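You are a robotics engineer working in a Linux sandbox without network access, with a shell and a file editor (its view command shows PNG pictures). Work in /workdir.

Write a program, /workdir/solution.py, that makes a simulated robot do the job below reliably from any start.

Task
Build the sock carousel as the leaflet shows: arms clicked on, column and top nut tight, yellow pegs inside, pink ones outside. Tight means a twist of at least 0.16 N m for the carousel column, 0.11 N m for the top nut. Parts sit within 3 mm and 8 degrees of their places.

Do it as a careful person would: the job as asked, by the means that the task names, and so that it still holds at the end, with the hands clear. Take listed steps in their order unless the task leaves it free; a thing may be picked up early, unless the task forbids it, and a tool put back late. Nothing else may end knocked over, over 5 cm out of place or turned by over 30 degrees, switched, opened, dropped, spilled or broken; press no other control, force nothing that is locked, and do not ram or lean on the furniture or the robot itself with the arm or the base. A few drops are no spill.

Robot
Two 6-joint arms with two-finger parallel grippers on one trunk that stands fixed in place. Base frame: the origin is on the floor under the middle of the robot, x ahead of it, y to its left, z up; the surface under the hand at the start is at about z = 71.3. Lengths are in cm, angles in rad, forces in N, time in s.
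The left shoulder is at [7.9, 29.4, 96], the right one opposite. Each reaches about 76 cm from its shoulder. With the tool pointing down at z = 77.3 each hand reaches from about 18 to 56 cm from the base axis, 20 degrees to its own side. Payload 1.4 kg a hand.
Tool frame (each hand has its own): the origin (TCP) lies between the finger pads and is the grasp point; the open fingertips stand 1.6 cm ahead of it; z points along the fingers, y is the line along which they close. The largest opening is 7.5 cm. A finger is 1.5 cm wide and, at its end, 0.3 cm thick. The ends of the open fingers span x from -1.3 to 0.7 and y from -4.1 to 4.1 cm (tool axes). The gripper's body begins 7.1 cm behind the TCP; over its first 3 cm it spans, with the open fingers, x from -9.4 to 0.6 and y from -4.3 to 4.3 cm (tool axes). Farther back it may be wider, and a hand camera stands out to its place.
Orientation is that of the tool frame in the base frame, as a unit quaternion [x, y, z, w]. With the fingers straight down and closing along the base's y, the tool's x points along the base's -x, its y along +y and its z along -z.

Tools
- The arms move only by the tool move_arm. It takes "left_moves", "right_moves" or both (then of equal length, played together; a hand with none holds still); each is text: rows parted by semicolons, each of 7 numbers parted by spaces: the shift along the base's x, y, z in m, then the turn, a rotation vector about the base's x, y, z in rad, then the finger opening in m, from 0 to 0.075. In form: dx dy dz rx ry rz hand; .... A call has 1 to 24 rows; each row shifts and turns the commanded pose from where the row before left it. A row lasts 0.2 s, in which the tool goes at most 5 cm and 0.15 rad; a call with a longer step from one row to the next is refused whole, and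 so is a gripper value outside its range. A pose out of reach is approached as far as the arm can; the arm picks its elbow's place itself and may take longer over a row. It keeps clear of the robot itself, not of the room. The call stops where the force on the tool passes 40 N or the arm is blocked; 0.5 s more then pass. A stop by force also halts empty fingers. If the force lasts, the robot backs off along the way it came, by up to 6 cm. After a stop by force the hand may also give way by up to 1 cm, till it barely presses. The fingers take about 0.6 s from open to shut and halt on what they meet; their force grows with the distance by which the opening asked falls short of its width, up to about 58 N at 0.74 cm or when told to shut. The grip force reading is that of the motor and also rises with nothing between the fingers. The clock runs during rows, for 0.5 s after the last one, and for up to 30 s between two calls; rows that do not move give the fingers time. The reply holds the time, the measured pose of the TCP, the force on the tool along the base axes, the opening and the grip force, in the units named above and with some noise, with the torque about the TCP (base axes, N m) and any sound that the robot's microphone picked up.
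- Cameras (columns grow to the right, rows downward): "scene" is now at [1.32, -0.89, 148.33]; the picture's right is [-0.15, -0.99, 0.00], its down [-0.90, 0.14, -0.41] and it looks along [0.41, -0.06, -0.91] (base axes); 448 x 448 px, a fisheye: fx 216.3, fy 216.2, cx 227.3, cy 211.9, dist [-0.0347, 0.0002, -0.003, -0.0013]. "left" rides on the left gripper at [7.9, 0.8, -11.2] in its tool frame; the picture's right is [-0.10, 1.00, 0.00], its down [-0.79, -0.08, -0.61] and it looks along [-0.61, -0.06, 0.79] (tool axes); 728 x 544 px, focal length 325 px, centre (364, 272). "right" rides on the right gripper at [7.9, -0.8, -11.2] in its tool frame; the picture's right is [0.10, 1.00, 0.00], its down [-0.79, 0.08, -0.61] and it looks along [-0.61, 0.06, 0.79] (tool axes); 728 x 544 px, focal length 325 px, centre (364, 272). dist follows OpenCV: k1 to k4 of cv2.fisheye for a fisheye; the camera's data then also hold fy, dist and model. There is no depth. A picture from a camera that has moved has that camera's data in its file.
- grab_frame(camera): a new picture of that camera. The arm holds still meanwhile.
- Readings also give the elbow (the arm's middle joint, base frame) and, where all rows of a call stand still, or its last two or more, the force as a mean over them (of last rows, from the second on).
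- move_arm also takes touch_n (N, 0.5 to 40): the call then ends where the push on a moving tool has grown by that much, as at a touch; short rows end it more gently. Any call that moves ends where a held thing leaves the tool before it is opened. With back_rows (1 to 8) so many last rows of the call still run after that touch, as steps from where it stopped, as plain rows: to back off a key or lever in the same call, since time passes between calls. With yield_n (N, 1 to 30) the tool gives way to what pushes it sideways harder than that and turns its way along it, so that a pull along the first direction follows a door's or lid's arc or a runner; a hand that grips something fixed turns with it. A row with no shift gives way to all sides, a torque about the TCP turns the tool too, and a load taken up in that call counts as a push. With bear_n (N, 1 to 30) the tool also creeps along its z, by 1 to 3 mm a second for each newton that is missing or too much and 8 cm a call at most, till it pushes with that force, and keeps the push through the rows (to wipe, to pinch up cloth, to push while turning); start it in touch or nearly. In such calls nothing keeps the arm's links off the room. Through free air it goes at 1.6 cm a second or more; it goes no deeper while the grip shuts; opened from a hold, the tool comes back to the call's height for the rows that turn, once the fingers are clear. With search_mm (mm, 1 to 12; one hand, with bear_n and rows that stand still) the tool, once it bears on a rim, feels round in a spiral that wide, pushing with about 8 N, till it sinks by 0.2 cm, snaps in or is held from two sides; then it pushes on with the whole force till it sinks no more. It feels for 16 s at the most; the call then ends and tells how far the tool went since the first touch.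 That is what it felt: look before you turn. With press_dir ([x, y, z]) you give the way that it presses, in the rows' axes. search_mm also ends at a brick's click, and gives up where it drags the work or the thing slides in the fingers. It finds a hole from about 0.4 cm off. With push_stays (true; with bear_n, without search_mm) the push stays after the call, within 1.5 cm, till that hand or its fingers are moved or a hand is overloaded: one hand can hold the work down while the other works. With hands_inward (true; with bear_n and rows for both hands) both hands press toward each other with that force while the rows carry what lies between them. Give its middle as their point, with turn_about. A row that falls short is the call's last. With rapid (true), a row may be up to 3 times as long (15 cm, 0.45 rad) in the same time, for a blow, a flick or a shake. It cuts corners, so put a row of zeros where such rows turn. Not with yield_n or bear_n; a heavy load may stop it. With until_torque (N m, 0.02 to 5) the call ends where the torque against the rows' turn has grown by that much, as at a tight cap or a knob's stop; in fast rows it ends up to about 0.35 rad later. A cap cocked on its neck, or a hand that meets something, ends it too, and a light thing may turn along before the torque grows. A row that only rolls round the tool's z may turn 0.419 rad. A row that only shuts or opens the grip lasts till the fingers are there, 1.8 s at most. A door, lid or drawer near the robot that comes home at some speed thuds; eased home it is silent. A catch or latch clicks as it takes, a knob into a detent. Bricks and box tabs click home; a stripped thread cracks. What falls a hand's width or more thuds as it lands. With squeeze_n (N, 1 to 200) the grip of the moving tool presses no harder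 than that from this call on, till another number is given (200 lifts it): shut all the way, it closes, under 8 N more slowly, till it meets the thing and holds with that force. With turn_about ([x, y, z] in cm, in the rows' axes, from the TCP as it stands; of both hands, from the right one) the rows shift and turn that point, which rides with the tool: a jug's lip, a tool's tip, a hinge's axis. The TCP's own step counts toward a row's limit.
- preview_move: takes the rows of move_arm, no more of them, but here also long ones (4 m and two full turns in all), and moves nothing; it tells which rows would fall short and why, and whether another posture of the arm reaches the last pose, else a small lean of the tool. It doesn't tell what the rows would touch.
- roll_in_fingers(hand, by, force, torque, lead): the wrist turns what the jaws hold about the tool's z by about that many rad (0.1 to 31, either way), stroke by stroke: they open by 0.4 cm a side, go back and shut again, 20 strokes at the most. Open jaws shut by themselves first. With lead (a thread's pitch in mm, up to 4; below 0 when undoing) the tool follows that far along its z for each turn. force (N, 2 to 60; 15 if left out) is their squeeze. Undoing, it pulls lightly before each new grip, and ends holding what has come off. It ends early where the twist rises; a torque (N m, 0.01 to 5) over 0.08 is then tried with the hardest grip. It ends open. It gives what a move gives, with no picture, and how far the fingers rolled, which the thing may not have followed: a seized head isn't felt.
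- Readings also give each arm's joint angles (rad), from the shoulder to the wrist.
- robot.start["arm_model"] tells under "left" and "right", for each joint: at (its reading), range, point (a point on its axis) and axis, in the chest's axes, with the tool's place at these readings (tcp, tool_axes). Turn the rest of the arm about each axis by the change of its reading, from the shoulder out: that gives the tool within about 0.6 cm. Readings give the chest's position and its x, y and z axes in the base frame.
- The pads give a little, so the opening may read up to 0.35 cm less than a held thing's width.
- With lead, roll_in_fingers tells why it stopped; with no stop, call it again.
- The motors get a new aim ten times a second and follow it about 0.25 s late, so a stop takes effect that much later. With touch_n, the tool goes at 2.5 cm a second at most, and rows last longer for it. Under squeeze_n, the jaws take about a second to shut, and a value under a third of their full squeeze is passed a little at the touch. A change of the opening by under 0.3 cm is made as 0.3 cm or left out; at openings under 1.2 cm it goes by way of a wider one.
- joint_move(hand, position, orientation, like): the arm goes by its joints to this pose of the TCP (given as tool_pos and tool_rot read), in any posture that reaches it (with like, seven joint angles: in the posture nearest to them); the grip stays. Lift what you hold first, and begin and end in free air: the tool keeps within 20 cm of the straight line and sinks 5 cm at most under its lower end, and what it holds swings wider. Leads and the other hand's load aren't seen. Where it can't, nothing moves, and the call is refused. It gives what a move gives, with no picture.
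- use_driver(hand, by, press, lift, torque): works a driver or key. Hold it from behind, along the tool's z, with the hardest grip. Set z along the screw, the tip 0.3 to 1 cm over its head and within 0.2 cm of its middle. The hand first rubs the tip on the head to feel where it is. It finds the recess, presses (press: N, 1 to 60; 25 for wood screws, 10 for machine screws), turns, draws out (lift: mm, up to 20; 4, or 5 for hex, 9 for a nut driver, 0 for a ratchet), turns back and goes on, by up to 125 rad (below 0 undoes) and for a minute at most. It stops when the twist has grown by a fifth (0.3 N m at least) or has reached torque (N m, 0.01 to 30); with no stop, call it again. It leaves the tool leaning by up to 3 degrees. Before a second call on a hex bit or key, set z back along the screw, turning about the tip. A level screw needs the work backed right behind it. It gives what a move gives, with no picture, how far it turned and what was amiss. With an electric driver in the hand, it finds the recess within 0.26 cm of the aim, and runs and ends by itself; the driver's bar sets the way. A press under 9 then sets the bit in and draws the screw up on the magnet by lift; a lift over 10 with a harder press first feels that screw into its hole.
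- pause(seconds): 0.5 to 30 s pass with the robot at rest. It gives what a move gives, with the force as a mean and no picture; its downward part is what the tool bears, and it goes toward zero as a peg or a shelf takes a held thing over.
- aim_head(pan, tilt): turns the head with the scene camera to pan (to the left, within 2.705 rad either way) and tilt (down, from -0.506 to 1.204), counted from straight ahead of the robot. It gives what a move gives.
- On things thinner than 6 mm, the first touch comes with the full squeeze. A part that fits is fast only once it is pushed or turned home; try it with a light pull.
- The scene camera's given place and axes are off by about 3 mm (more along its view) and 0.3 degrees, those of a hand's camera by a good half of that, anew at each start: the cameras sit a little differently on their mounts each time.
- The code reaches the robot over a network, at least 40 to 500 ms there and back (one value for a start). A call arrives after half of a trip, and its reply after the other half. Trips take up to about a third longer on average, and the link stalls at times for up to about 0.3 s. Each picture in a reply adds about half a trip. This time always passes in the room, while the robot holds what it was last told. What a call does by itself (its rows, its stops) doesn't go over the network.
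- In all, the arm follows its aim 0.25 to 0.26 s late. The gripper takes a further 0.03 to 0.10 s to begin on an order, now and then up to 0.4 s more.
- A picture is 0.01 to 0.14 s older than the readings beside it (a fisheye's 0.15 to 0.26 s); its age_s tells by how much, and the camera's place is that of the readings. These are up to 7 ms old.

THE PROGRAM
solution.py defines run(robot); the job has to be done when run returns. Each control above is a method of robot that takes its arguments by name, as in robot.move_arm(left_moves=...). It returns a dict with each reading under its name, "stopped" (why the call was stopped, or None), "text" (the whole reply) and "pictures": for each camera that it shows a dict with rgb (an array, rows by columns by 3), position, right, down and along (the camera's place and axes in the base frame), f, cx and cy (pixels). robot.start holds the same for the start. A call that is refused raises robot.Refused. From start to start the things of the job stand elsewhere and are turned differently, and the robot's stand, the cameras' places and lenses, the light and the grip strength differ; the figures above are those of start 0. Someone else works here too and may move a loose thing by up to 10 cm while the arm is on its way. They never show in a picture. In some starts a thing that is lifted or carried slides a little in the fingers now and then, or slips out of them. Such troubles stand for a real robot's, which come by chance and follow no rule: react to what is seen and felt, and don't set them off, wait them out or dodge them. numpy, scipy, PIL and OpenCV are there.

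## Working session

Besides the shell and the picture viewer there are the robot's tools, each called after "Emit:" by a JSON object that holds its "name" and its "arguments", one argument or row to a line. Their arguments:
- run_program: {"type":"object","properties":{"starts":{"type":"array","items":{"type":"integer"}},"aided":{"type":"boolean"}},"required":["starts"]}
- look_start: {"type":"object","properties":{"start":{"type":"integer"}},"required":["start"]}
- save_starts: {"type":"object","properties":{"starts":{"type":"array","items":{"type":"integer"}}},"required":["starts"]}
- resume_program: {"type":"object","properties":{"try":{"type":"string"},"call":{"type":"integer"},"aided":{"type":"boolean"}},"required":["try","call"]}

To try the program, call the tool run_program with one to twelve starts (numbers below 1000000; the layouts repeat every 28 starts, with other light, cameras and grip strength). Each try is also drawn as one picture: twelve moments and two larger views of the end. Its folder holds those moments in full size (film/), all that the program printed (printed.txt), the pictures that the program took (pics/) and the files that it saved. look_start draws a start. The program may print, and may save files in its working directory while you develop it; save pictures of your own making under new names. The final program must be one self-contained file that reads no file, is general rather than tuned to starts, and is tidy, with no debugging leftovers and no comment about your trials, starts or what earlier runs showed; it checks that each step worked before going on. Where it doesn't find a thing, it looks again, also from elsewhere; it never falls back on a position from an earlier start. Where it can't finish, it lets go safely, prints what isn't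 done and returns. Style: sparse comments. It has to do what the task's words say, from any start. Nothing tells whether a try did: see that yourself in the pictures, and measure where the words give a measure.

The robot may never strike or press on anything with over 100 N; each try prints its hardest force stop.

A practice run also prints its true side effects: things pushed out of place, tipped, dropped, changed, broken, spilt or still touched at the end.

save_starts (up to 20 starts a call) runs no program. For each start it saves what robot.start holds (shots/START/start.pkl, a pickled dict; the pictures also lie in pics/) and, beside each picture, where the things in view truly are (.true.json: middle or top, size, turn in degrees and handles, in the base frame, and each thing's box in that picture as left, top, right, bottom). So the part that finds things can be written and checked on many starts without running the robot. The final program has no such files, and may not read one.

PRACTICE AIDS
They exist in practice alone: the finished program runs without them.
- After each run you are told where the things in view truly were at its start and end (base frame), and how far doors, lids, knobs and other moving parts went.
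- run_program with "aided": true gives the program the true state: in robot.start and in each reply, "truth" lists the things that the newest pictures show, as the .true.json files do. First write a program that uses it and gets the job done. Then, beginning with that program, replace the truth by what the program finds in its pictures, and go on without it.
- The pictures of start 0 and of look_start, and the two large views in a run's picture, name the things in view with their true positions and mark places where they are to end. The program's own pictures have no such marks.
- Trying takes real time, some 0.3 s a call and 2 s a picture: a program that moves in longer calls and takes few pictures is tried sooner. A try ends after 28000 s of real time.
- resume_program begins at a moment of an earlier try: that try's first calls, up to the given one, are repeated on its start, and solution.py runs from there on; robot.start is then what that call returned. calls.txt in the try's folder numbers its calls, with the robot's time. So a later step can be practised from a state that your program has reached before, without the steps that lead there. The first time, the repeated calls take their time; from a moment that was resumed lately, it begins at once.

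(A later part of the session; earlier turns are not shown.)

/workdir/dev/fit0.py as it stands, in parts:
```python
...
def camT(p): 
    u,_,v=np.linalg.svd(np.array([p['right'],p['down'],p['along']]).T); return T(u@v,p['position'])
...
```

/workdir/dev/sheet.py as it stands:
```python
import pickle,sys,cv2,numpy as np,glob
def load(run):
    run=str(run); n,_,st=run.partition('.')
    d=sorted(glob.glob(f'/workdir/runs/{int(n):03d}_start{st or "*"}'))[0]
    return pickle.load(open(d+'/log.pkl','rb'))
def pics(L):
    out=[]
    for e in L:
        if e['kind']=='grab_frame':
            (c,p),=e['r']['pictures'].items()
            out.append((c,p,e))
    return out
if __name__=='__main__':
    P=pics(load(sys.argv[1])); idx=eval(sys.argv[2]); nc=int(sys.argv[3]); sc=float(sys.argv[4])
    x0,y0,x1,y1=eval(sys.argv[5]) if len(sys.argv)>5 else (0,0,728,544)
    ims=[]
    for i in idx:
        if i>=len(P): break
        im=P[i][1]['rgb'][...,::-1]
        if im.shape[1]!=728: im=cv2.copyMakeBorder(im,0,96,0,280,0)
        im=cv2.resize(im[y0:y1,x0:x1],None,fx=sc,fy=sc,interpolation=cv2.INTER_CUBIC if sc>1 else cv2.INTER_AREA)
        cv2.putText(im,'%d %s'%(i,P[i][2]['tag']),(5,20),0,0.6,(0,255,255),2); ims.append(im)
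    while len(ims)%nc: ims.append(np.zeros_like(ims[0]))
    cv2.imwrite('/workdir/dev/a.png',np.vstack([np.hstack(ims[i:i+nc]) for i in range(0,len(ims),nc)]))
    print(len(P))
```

Emit:
{"name": "run_program", "arguments": {
  "starts": [0,5,13,14,15,19],
  "aided": true
}}

```text
start 0: the program ran to its end; ended at 13 s after 12 calls; force stops 0; side effects: none; picture: runs/009_start0/film.png
truly, at the start (base frame, cm): weighted carousel foot middle [32.7, 24.5, 75.8], turned -36.0 degrees; carousel hub middle [74.6, 6.7, 75.1], turned 25.0 degrees; carousel arm middle [37.4, -1.4, 74.5], turned -51.0 degrees; carousel arm middle [27.2, 6.5, 74.5], turned 29.0 degrees; carousel arm middle [39.1, 6.8, 74.5], turned -41.0 degrees; carousel arm middle [48.4, 8.9, 74.5], turned 126.0 degrees; yellow sock peg middle [67.0, -0.1, 76.6], turned -161.0 degrees; yellow sock peg middle [54.3, -17.0, 76.6], turned 150.0 degrees; yellow sock peg middle [40.2, 12.0, 76.6], turned 37.0 degrees; yellow sock peg middle [59.5, -10.0, 76.6], turned 171.0 degrees; pink sock peg middle [46.7, 18.0, 76.6], turned -21.0 degrees; pink sock peg middle [59.4, -15.4, 76.6], turned -81.0 degrees; pink sock peg middle [41.8, -13.4, 76.6], turned -169.0 degrees; pink sock peg middle [29.6, 0.2, 76.6], turned 124.0 degrees; carousel column middle [55.8, 14.1, 75.6], turned -61.0 degrees; top nut middle [63.5, 6.6, 75.0], turned 138.0 degrees
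truly, at the end (base frame, cm): weighted carousel foot middle [32.7, 24.5, 75.8], turned -36.0 degrees; carousel hub middle [74.6, 6.7, 75.1], turned 25.0 degrees; carousel arm middle [37.4, -1.4, 74.5], turned -51.0 degrees; carousel arm middle [27.2, 6.5, 74.5], turned 29.0 degrees; carousel arm middle [39.1, 6.8, 74.5], turned -41.0 degrees; carousel arm middle [48.4, 8.9, 74.5], turned 126.0 degrees; yellow sock peg middle [54.3, -17.0, 76.6], turned 150.0 degrees; yellow sock peg middle [40.2, 12.0, 76.6], turned 37.0 degrees; yellow sock peg middle [59.5, -10.0, 76.6], turned 171.0 degrees; pink sock peg middle [46.7, 18.0, 76.6], turned -21.0 degrees; pink sock peg middle [59.4, -15.4, 76.6], turned -81.0 degrees; pink sock peg middle [41.8, -13.4, 76.6], turned -169.0 degrees; pink sock peg middle [29.6, 0.2, 76.6], turned 124.0 degrees; carousel column middle [55.8, 14.1, 75.6], turned -61.0 degrees; top nut middle [63.5, 6.6, 75.0], turned 138.0 degrees; crank grip middle [20.5, 41.0, 75.7], turned 135.0 degrees
[]

start 5: the program ran to its end; ended at 16 s after 12 calls; force stops 0; side effects: none; picture: runs/009_start5/film.png
truly, at the start (base frame, cm): weighted carousel foot middle [36.6, -19.8, 75.8], turned -96.0 degrees; carousel hub middle [59.6, -64.4, 75.1], turned -165.0 degrees; carousel arm middle [31.3, -39.8, 74.5], turned -65.0 degrees; carousel arm middle [48.0, -36.4, 74.5], turned -64.0 degrees; carousel arm middle [29.2, -30.2, 74.5], turned -180.0 degrees; carousel arm middle [46.1, -63.2, 74.5], turned 173.0 degrees; yellow sock peg middle [37.3, -41.3, 76.6], turned -155.0 degrees; yellow sock peg middle [26.1, -63.5, 76.6], turned 58.0 degrees; yellow sock peg middle [38.6, -45.0, 76.6], turned -23.0 degrees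; pink sock peg middle [20.9, -25.9, 76.6], turned 104.0 degrees; pink sock peg middle [29.9, -47.4, 76.6], turned 41.0 degrees; pink sock peg middle [24.6, -17.4, 76.6], turned 63.0 degrees; pink sock peg middle [22.5, -40.8, 76.6], turned -130.0 degrees; carousel column middle [50.7, -17.6, 75.6], turned 73.0 degrees; top nut middle [48.3, -56.6, 75.0], turned 82.0 degrees; crank arm middle [36.5, 3.3, 75.4], turned -90.0 degrees
truly, at the end (base frame, cm): weighted carousel foot middle [36.6, -19.8, 75.8], turned -96.0 degrees; carousel hub middle [59.6, -64.4, 75.1], turned -165.0 degrees; carousel arm middle [31.3, -39.8, 74.5], turned -65.0 degrees; carousel arm middle [48.0, -36.4, 74.5], turned -64.0 degrees; carousel arm middle [29.2, -30.2, 74.5], turned -180.0 degrees; carousel arm middle [46.1, -63.2, 74.5], turned 173.0 degrees; yellow sock peg middle [37.3, -41.3, 76.6], turned -155.0 degrees; yellow sock peg middle [26.1, -63.5, 76.6], turned 58.0 degrees; yellow sock peg middle [38.6, -45.0, 76.6], turned -23.0 degrees; pink sock peg middle [20.9, -25.9, 76.6], turned 104.0 degrees; pink sock peg middle [29.9, -47.4, 76.6], turned 41.0 degrees; pink sock peg middle [24.6, -17.4, 76.6], turned 63.0 degrees; pink sock peg middle [22.5, -40.8, 76.6], turned -130.0 degrees; carousel column middle [50.7, -17.6, 75.6], turned 73.0 degrees; top nut middle [48.3, -56.6, 75.0], turned 82.0 degrees; peg block middle [32.5, -54.5, 75.2], turned -90.0 degrees
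[]

start 13: the program ran to its end; ended at 17 s after 12 calls; force stops 0; side effects: none; picture: runs/009_start13/film.png
truly, at the start (base frame, cm): weighted carousel foot middle [28.0, 23.6, 75.8], turned -50.0 degrees; carousel hub middle [52.8, 8.1, 75.1], turned -39.0 degrees; carousel arm middle [27.5, 6.3, 74.5], turned -39.0 degrees; carousel arm middle [60.9, -11.0, 74.5], turned 12.0 degrees; carousel arm middle [38.9, 0.2, 74.5], turned -43.0 degrees; carousel arm middle [42.0, 7.1, 74.5], turned -44.0 degrees; yellow sock peg middle [47.9, -21.2, 76.6], turned -40.0 degrees; yellow sock peg middle [40.7, -19.1, 76.6], turned 25.0 degrees; yellow sock peg middle [33.2, 12.2, 76.6], turned 35.0 degrees; pink sock peg middle [33.7, 5.9, 76.6], turned -164.0 degrees; pink sock peg middle [26.6, -3.1, 76.6], turned -32.0 degrees; pink sock peg middle [71.2, 4.2, 76.6], turned 65.0 degrees; carousel column middle [42.7, 16.1, 75.6], turned 107.0 degrees; top nut middle [64.5, -1.9, 75.0], turned -46.0 degrees; carousel leaflet middle [54.7, 28.7, 87.3], turned -43.0 degrees; peg block middle [47.4, -8.5, 75.2], turned -45.0 degrees
truly, at the end (base frame, cm): weighted carousel foot middle [28.0, 23.6, 75.8], turned -50.0 degrees; carousel hub middle [52.8, 8.1, 75.1], turned -39.0 degrees; carousel arm middle [27.5, 6.3, 74.5], turned -39.0 degrees; carousel arm middle [60.9, -11.0, 74.5], turned 12.0 degrees; carousel arm middle [38.9, 0.2, 74.5], turned -43.0 degrees; carousel arm middle [42.0, 7.1, 74.5], turned -44.0 degrees; yellow sock peg middle [47.9, -21.2, 76.6], turned -40.0 degrees; yellow sock peg middle [40.7, -19.1, 76.6], turned 25.0 degrees; yellow sock peg middle [33.2, 12.2, 76.6], turned 35.0 degrees; pink sock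 peg middle [33.7, 5.9, 76.6], turned -164.0 degrees; pink sock peg middle [26.6, -3.1, 76.6], turned -32.0 degrees; pink sock peg middle [71.2, 4.2, 76.6], turned 65.0 degrees; carousel column middle [42.7, 16.1, 75.6], turned 107.0 degrees; top nut middle [64.5, -1.9, 75.0], turned -46.0 degrees; spacer sleeve middle [19.8, 53.0, 76.3], turned -45.0 degrees; thumb nut middle [19.3, 44.3, 74.7], turned 135.0 degrees
[]

start 14: the program ran to its end; ended at 17 s after 12 calls; force stops 0; side effects: none; picture: runs/009_start14/film.png
truly, at the start (base frame, cm): weighted carousel foot middle [46.6, 6.4, 75.8], turned -81.0 degrees; carousel hub middle [58.1, -21.3, 75.1], turned 166.0 degrees; carousel arm middle [35.7, -16.8, 74.5], turned -92.0 degrees; carousel arm middle [40.9, -15.4, 74.5], turned -99.0 degrees; carousel arm middle [45.4, -17.0, 74.5], turned -86.0 degrees; carousel arm middle [49.7, -16.5, 74.5], turned -82.0 degrees; yellow sock peg middle [55.5, -46.3, 76.6], turned 5.0 degrees; yellow sock peg middle [41.2, -42.5, 76.6], turned 136.0 degrees; yellow sock peg middle [33.1, -7.9, 76.6], turned -19.0 degrees; yellow sock peg middle [31.7, -16.7, 76.6], turned 178.0 degrees; pink sock peg middle [54.5, -29.5, 76.6], turned 105.0 degrees; pink sock peg middle [64.4, -42.4, 76.6], turned 50.0 degrees; pink sock peg middle [32.3, -1.7, 76.6], turned 60.0 degrees; pink sock peg middle [39.8, -7.3, 76.6], turned -169.0 degrees; carousel column middle [55.4, -7.4, 75.6], turned 8.0 degrees; top nut middle [73.6, -38.1, 75.0], turned 130.0 degrees
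truly, at the end (base frame, cm): weighted carousel foot middle [46.6, 6.4, 75.8], turned -81.0 degrees; carousel hub middle [58.1, -21.3, 75.1], turned 166.0 degrees; carousel arm middle [35.7, -16.8, 74.5], turned -92.0 degrees; carousel arm middle [40.9, -15.4, 74.5], turned -99.0 degrees; carousel arm middle [45.4, -17.0, 74.5], turned -86.0 degrees; carousel arm middle [49.7, -16.5, 74.5], turned -82.0 degrees; yellow sock peg middle [55.5, -46.3, 76.6], turned 5.0 degrees; yellow sock peg middle [41.2, -42.5, 76.6], turned 136.0 degrees; yellow sock peg middle [33.1, -7.9, 76.6], turned -19.0 degrees; yellow sock peg middle [31.7, -16.7, 76.6], turned 178.0 degrees; pink sock peg middle [64.4, -42.4, 76.6], turned 50.0 degrees; pink sock peg middle [32.3, -1.7, 76.6], turned 60.0 degrees; carousel column middle [55.4, -7.4, 75.6], turned 8.0 degrees; top nut middle [73.6, -38.1, 75.0], turned 130.0 degrees; sock middle [2.3, -57.5, 71.8], its own corners (two of the hem, then the upper outer ends) [[20.1, -64.8, 72.2], [6.3, -49.5, 71.5], [-17.6, -55.7, 71.6], [-14.8, -63.3, 71.7]], the middle of its top edge [7.5, -57.9, 71.5], 100% lying open; peg block middle [42.5, -29.5, 75.2], turned -90.0 degrees
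[]

start 15: the program ran to its end; ended at 14 s after 12 calls; force stops 0; side effects: none; picture: runs/009_start15/film.png
truly, at the start (base frame, cm): weighted carousel foot middle [35.2, 22.9, 75.8], turned -81.0 degrees; carousel hub middle [60.0, 6.7, 75.1], turned -46.0 degrees; carousel arm middle [41.5, -8.6, 74.5], turned -107.0 degrees; carousel arm middle [36.4, 4.2, 74.5], turned 127.0 degrees; carousel arm middle [47.4, 0.7, 74.5], turned 130.0 degrees; carousel arm middle [49.4, 7.0, 74.5], turned -47.0 degrees; yellow sock peg middle [47.4, 15.5, 76.6], turned -94.0 degrees; yellow sock peg middle [57.0, 15.4, 76.6], turned 11.0 degrees; yellow sock peg middle [54.7, 11.1, 76.6], turned -52.0 degrees; pink sock peg middle [61.2, -20.8, 76.6], turned 35.0 degrees; pink sock peg middle [54.9, -22.9, 76.6], turned -23.0 degrees; pink sock peg middle [50.7, -19.8, 76.6], turned 146.0 degrees; pink sock peg middle [29.2, 3.7, 76.6], turned -154.0 degrees; carousel column middle [71.0, -7.6, 75.6], turned 81.0 degrees; top nut middle [65.4, 1.0, 75.0], turned 125.0 degrees; crank grip middle [24.0, 37.5, 75.7], turned 135.0 degrees
truly, at the end (base frame, cm): weighted carousel foot middle [35.2, 22.9, 75.8], turned -81.0 degrees; carousel hub middle [60.0, 6.7, 75.1], turned -46.0 degrees; carousel arm middle [41.5, -8.6, 74.5], turned -107.0 degrees; carousel arm middle [36.4, 4.2, 74.5], turned 127.0 degrees; carousel arm middle [47.4, 0.7, 74.5], turned 130.0 degrees; carousel arm middle [49.4, 7.0, 74.5], turned -47.0 degrees; yellow sock peg middle [47.4, 15.5, 76.6], turned -94.0 degrees; yellow sock peg middle [57.0, 15.4, 76.6], turned 11.0 degrees; yellow sock peg middle [54.7, 11.1, 76.6], turned -52.0 degrees; pink sock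 peg middle [61.2, -20.8, 76.6], turned 35.0 degrees; pink sock peg middle [54.9, -22.9, 76.6], turned -23.0 degrees; pink sock peg middle [50.7, -19.8, 76.6], turned 146.0 degrees; pink sock peg middle [29.2, 3.7, 76.6], turned -154.0 degrees; carousel column middle [71.0, -7.6, 75.6], turned 81.0 degrees; top nut middle [65.4, 1.0, 75.0], turned 125.0 degrees; thumb nut middle [22.3, 48.4, 74.7], turned 135.0 degrees
[]

start 19: the program ran to its end; ended at 19 s after 12 calls; force stops 0; side effects: none; picture: runs/009_start19/film.png
truly, at the start (base frame, cm): weighted carousel foot middle [37.2, 22.4, 75.8], turned -28.0 degrees; carousel hub middle [59.9, 6.8, 75.1], turned -40.0 degrees; carousel arm middle [40.7, -6.7, 74.5], turned -58.0 degrees; carousel arm middle [43.4, 0.7, 74.5], turned -47.0 degrees; carousel arm middle [51.8, 16.2, 74.5], turned -46.0 degrees; carousel arm middle [46.7, 4.9, 74.5], turned 140.0 degrees; yellow sock peg middle [65.7, 3.1, 76.6], turned -159.0 degrees; yellow sock peg middle [64.8, -18.7, 76.6], turned -14.0 degrees; yellow sock peg middle [67.5, -4.8, 76.6], turned -127.0 degrees; yellow sock peg middle [45.3, -17.2, 76.6], turned -170.0 degrees; pink sock peg middle [62.4, -15.1, 76.6], turned -146.0 degrees; pink sock peg middle [45.6, 12.2, 76.6], turned 6.0 degrees; pink sock peg middle [54.7, -19.0, 76.6], turned 97.0 degrees; carousel column middle [33.1, 3.1, 75.6], turned -113.0 degrees; top nut middle [73.6, -2.3, 75.0], turned -66.0 degrees; peg block middle [54.4, -8.5, 75.2], turned -45.0 degrees
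truly, at the end (base frame, cm): weighted carousel foot middle [37.2, 22.4, 75.8], turned -28.0 degrees; carousel hub middle [59.9, 6.8, 75.1], turned -40.0 degrees; carousel arm middle [40.7, -6.7, 74.5], turned -58.0 degrees; carousel arm middle [43.4, 0.7, 74.5], turned -47.0 degrees; carousel arm middle [51.8, 16.2, 74.5], turned -46.0 degrees; carousel arm middle [46.7, 4.9, 74.5], turned 140.0 degrees; yellow sock peg middle [65.7, 3.1, 76.6], turned -159.0 degrees; yellow sock peg middle [67.5, -4.8, 76.6], turned -127.0 degrees; yellow sock peg middle [45.3, -17.2, 76.6], turned -170.0 degrees; pink sock peg middle [45.6, 12.2, 76.6], turned 6.0 degrees; pink sock peg middle [54.7, -19.0, 76.6], turned 97.0 degrees; carousel column middle [33.1, 3.1, 75.6], turned -113.0 degrees; top nut middle [73.6, -2.3, 75.0], turned -66.0 degrees; winch bridge middle [4.6, 49.9, 74.4], turned -45.0 degrees; thumb nut middle [22.3, 48.4, 74.7], turned 135.0 degrees; winch plate middle [13.8, 59.0, 77.9], turned -45.0 degrees
[]
```

```bash
cd /workdir; cat > dev/ortho.py <<'E'
import sys; sys.path.insert(0,'/workdir/dev')
from sheet import *; from fit0 import *
def fish(p,X):
    C=camT(p); P=ap(np.linalg.inv(C),X); r=np.hypot(P[:,0],P[:,1]); th=np.arctan2(r,P[:,2]); k=p['dist']
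    d=th*(1+k[0]*th**2+k[1]*th**4+k[2]*th**6+k[3]*th**8)/(r+1e-9)
    return np.c_[P[:,0]*d*p['f']+p['cx']-.5,P[:,1]*d*p['fy']+p['cy']-.5]
ims=[]
for s in (0,5,13,14,15,19):
    L=load(f'9.{s}'); h,p,e=pics(L)[0]
    k=4; xs=np.arange(125,-15,-1/k); ys=np.arange(65,-100,-1/k)
    Y,X=np.meshgrid(ys,xs); u=fish(p,np.c_[X.ravel(),Y.ravel(),np.full(X.size,74)]).reshape(*X.shape,2).astype(np.float32)
    im=cv2.remap(p['rgb'][...,::-1].copy(),u[...,0],u[...,1],cv2.INTER_CUBIC)
    for x in range(0,125,20): cv2.line(im,(0,(125-x)*k),(12,(125-x)*k),(0,255,255)); cv2.putText(im,str(x),(12,(125-x)*k),0,.4,(0,255,255))
    for y in range(60,-100,-20): cv2.line(im,((65-y)*k,0),((65-y)*k,12),(0,255,255)); cv2.putText(im,str(y),((65-y)*k,22),0,.4,(0,255,255))
    ims.append(im); print(s,[(t['name'],t['centre'],t['yaw']) for t in e['r']['truth'] if 'leaf' in t['name'] or 'block' in t['name']])
cv2.imwrite('dev/a.png',np.vstack([np.hstack(ims[:3]),np.hstack(ims[3:])]))
E
python3 dev/ortho.py
```

```text
0 []
5 [('peg block', [32.5, -54.5, 75.2], -90.0)]
13 []
14 []
15 []
19 []
```

View /workdir/dev/a.png

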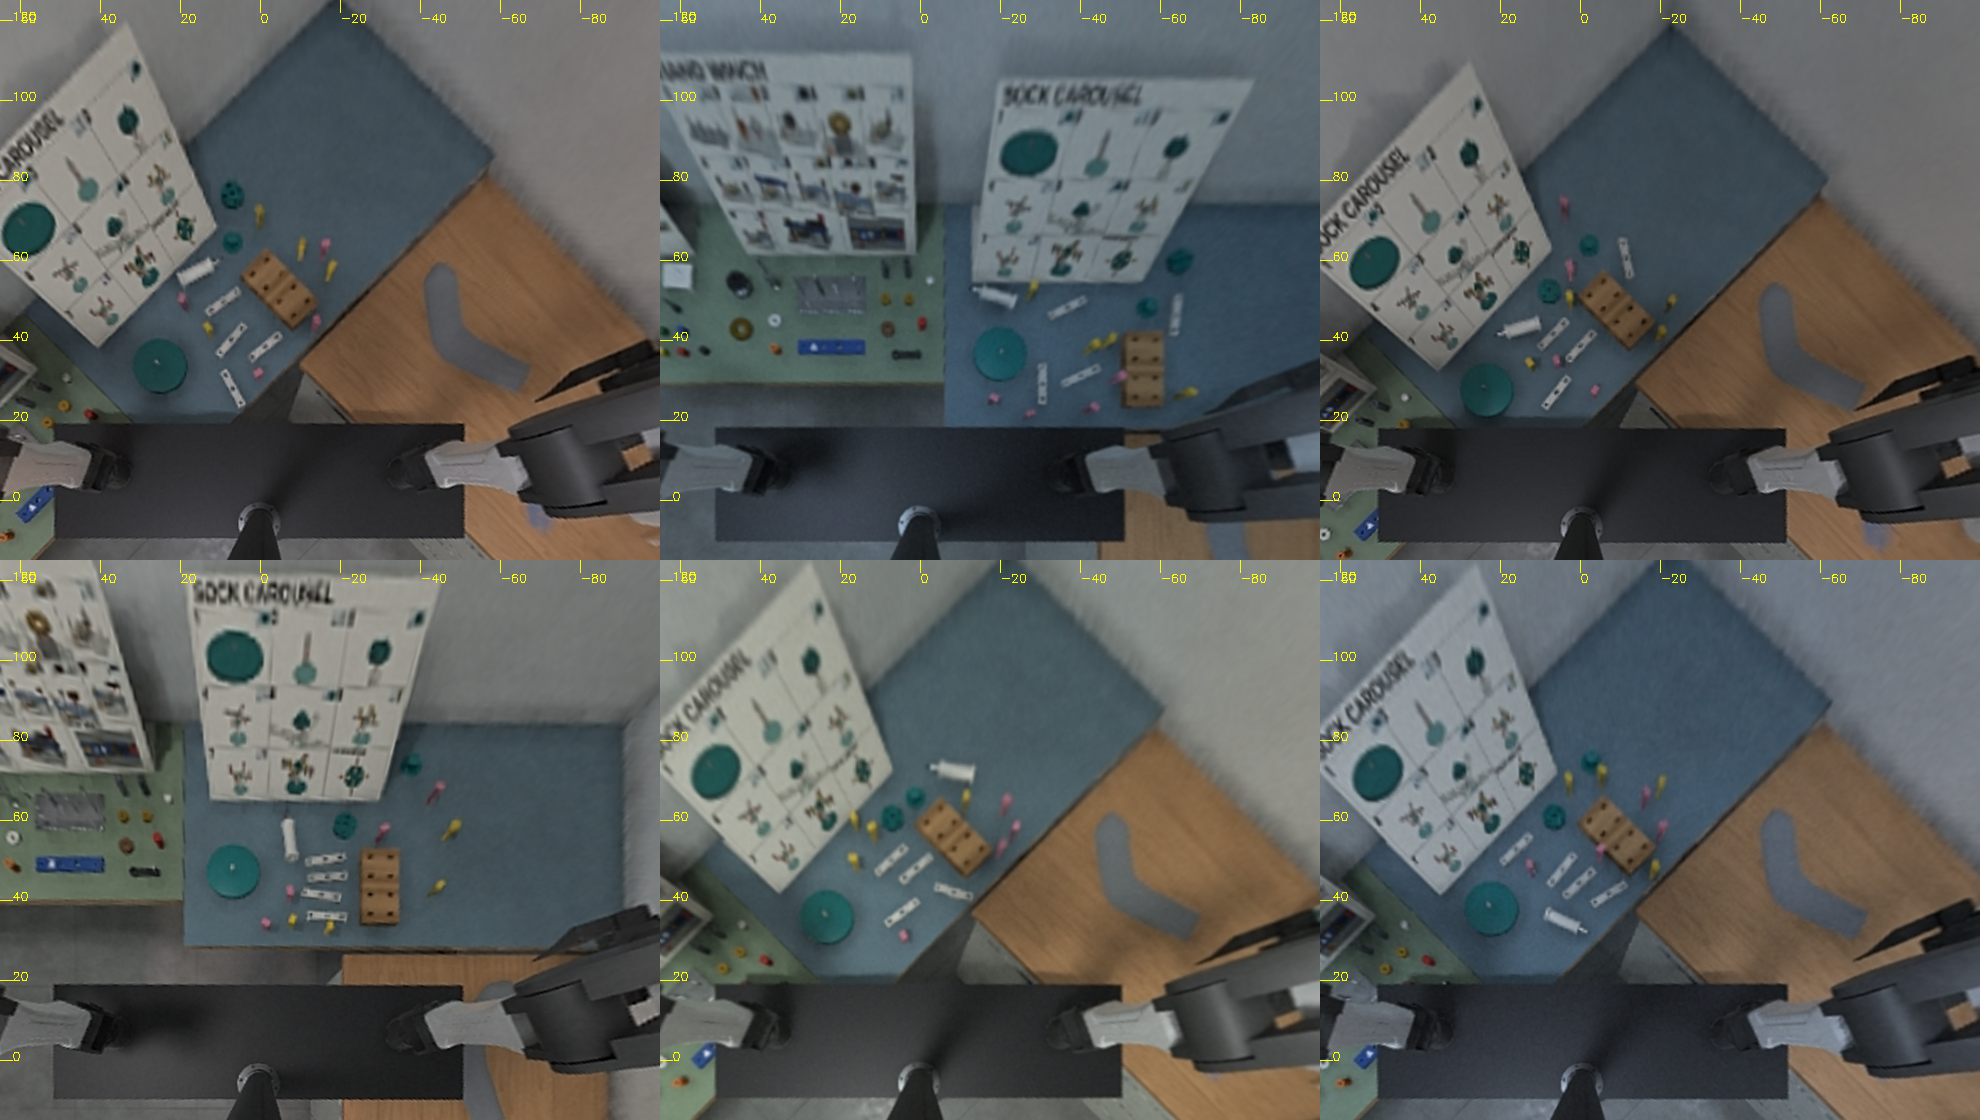

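```bash
cd /workdir && ls && ls dev && cat dev/kin.py dev/base.py && cat dev/explore6.py
```

```text
dev
pics
runs
shots
solution.py
start0
a.png
an1.py
b.png
ba0.py
ba1.pkl
ba1.py
base.py
calfit.py
coarse.pkl
explore1.py
explore2.py
explore3.py
explore4.py
explore5.py
explore6.py
fit0.py
kin.py
lay.py
lay0.png
lay1.png
models0.py
ortho.py
ov0.py
pnp.py
pnp6.pkl
pnp7.1.pkl
pnp7.10.pkl
pnp7.17.pkl
rect.py
sheet.py
survey.py
survey0.png
survey1.png
survey2.png
zoom.py
import numpy as np
from scipy.spatial.transform import Rotation as Rot

def rv(v): return Rot.from_rotvec(np.asarray(v,float)).as_matrix()

class Kin:
    def __init__(s, m, chest):
        s.at=np.array(m['at']); s.rng=np.array(m['range'])
        s.pt=np.array(m['point'])+chest; s.ax=np.array(m['axis'],float)
        n=np.linalg.norm(s.ax,axis=1); s.ax[n>0]/=n[n>0,None]
        s.tcp=np.array(m['tcp'])+chest
        u,_,v=np.linalg.svd(np.array(m['tool_axes']).T); s.R=u@v
    def fk(s,q,full=False):
        R=np.eye(3); t=np.zeros(3); P=[];A=[]
        for i in range(7):
            P.append(R@s.pt[i]+t); A.append(R@s.ax[i])
            Ri=rv(s.ax[i]*(q[i]-s.at[i]))
            t=t+R@(s.pt[i]-Ri@s.pt[i]); R=R@Ri
        if full: return R@s.tcp+t,R@s.R,np.array(P),np.array(A)
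        return R@s.tcp+t,R@s.R
    def ik(s,p,R,q0,it=60):
        q=np.array(q0,float)
        for _ in range(it):
            pp,RR,P,A=s.fk(q,True)
            e=np.r_[p-pp,20*Rot.from_matrix(R@RR.T).as_rotvec()]
            if np.linalg.norm(e)<1e-3: break
            J=np.vstack([np.cross(A,pp-P).T,20*A.T])
            dq=np.linalg.solve(J.T@J+0.5*np.eye(7),J.T@e)
            dq*=min(1,0.4/np.abs(dq).max())
            q=np.clip(q+dq,s.rng[:,0],s.rng[:,1])
        return q,np.linalg.norm(e)
import pickle,time
def toolR(az,tilt,roll=0.0):
    R0=np.diag([-1.0,1,-1])
    return rv([0,0,az])@rv([0,-tilt,0])@R0@rv([0,0,roll])

class Dev:
    def __init__(s,robot):
        s.robot=robot; s.r=robot.start; s.log=[]
        s.K={h:Kin(robot.start['arm_model'][h],np.array([0,0,96.0])) for h in('left','right')}
        s.cmd={h:s.pose(h) for h in s.K}
        s.qc={h:np.array(s.r[h+'_joint angles']) for h in s.K}
        s.w={h:0.075 for h in s.K}
        s.log.append(dict(kind='start',r={k:v for k,v in robot.start.items()}))
    def pose(s,h):
        return np.array(s.r[h+'_tool_pos']),Rot.from_quat(s.r[h+'_tool_rot']).as_matrix()
    def q(s,h): return np.array(s.r[h+'_joint angles'])
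    def call(s,name,tag='',**kw):
        r=getattr(s.robot,name)(**kw)
        if 'time_s' in r: s.r=r
        s.log.append(dict(kind=name,kw=kw,tag=tag,r=dict(r),state={k:v for k,v in s.r.items() if k not in('pictures',)},cmd=dict(s.cmd),qc=dict(s.qc)))
        return r
    def go(s,h,p,R,w=None,tag='',step=3.0,hold=0,**kw):
        if w is not None: s.w[h]=w
        p=np.array(p,float)
        q,e=s.K[h].ik(p,R,s.qc[h])
        if e>0.05:
            print('UNREACHABLE',h,p,e); return None
        p0,R0=s.cmd[h]
        d=(p-p0)/100; v=Rot.from_matrix(R@R0.T).as_rotvec()
        n=int(max(np.linalg.norm(d)*100/step,np.linalg.norm(v)/0.12))+1
        row=' '.join('%.6f'%x for x in np.r_[d/n,v/n,s.w[h]])
        rows=[row]*n+['0 0 0 0 0 0 %.5f'%s.w[h]]*hold
        s.cmd[h]=(p,R); s.qc[h]=q
        while rows:
            r=s.call('move_arm',tag,**{h+'_moves':';'.join(rows[:24])},**kw); rows=rows[24:]
            if r['stopped']: print('STOP',r['stopped']); break
        return r
    def goq(s,h,q,**kw):
        p,R=s.K[h].fk(q); return s.go(h,p,R,**kw)
    def snap(s,h,tag=''):
        return s.call('grab_frame',tag,camera=h)
    def save(s):
        pickle.dump(s.log,open('log.pkl','wb'))
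def run(robot):
    D=Dev(robot)
    for h in ('left','right'):
        q0=D.q(h); q1=np.array([q0[0],-0.15,0,1.8,1.49,1.57,0]); q2=q1.copy(); q2[0]=-1.2
        D.goq(h,q1)
        for t in (0.33,0.66,1): D.goq(h,q1+(q2-q1)*t)
    r=D.call('aim_head',pan=-0.1,tilt=0.95); print(list(r['pictures']))
    D.snap('scene')
    D.call('aim_head',pan=-0.45,tilt=0.95)
    D.snap('scene')
    D.save()
```

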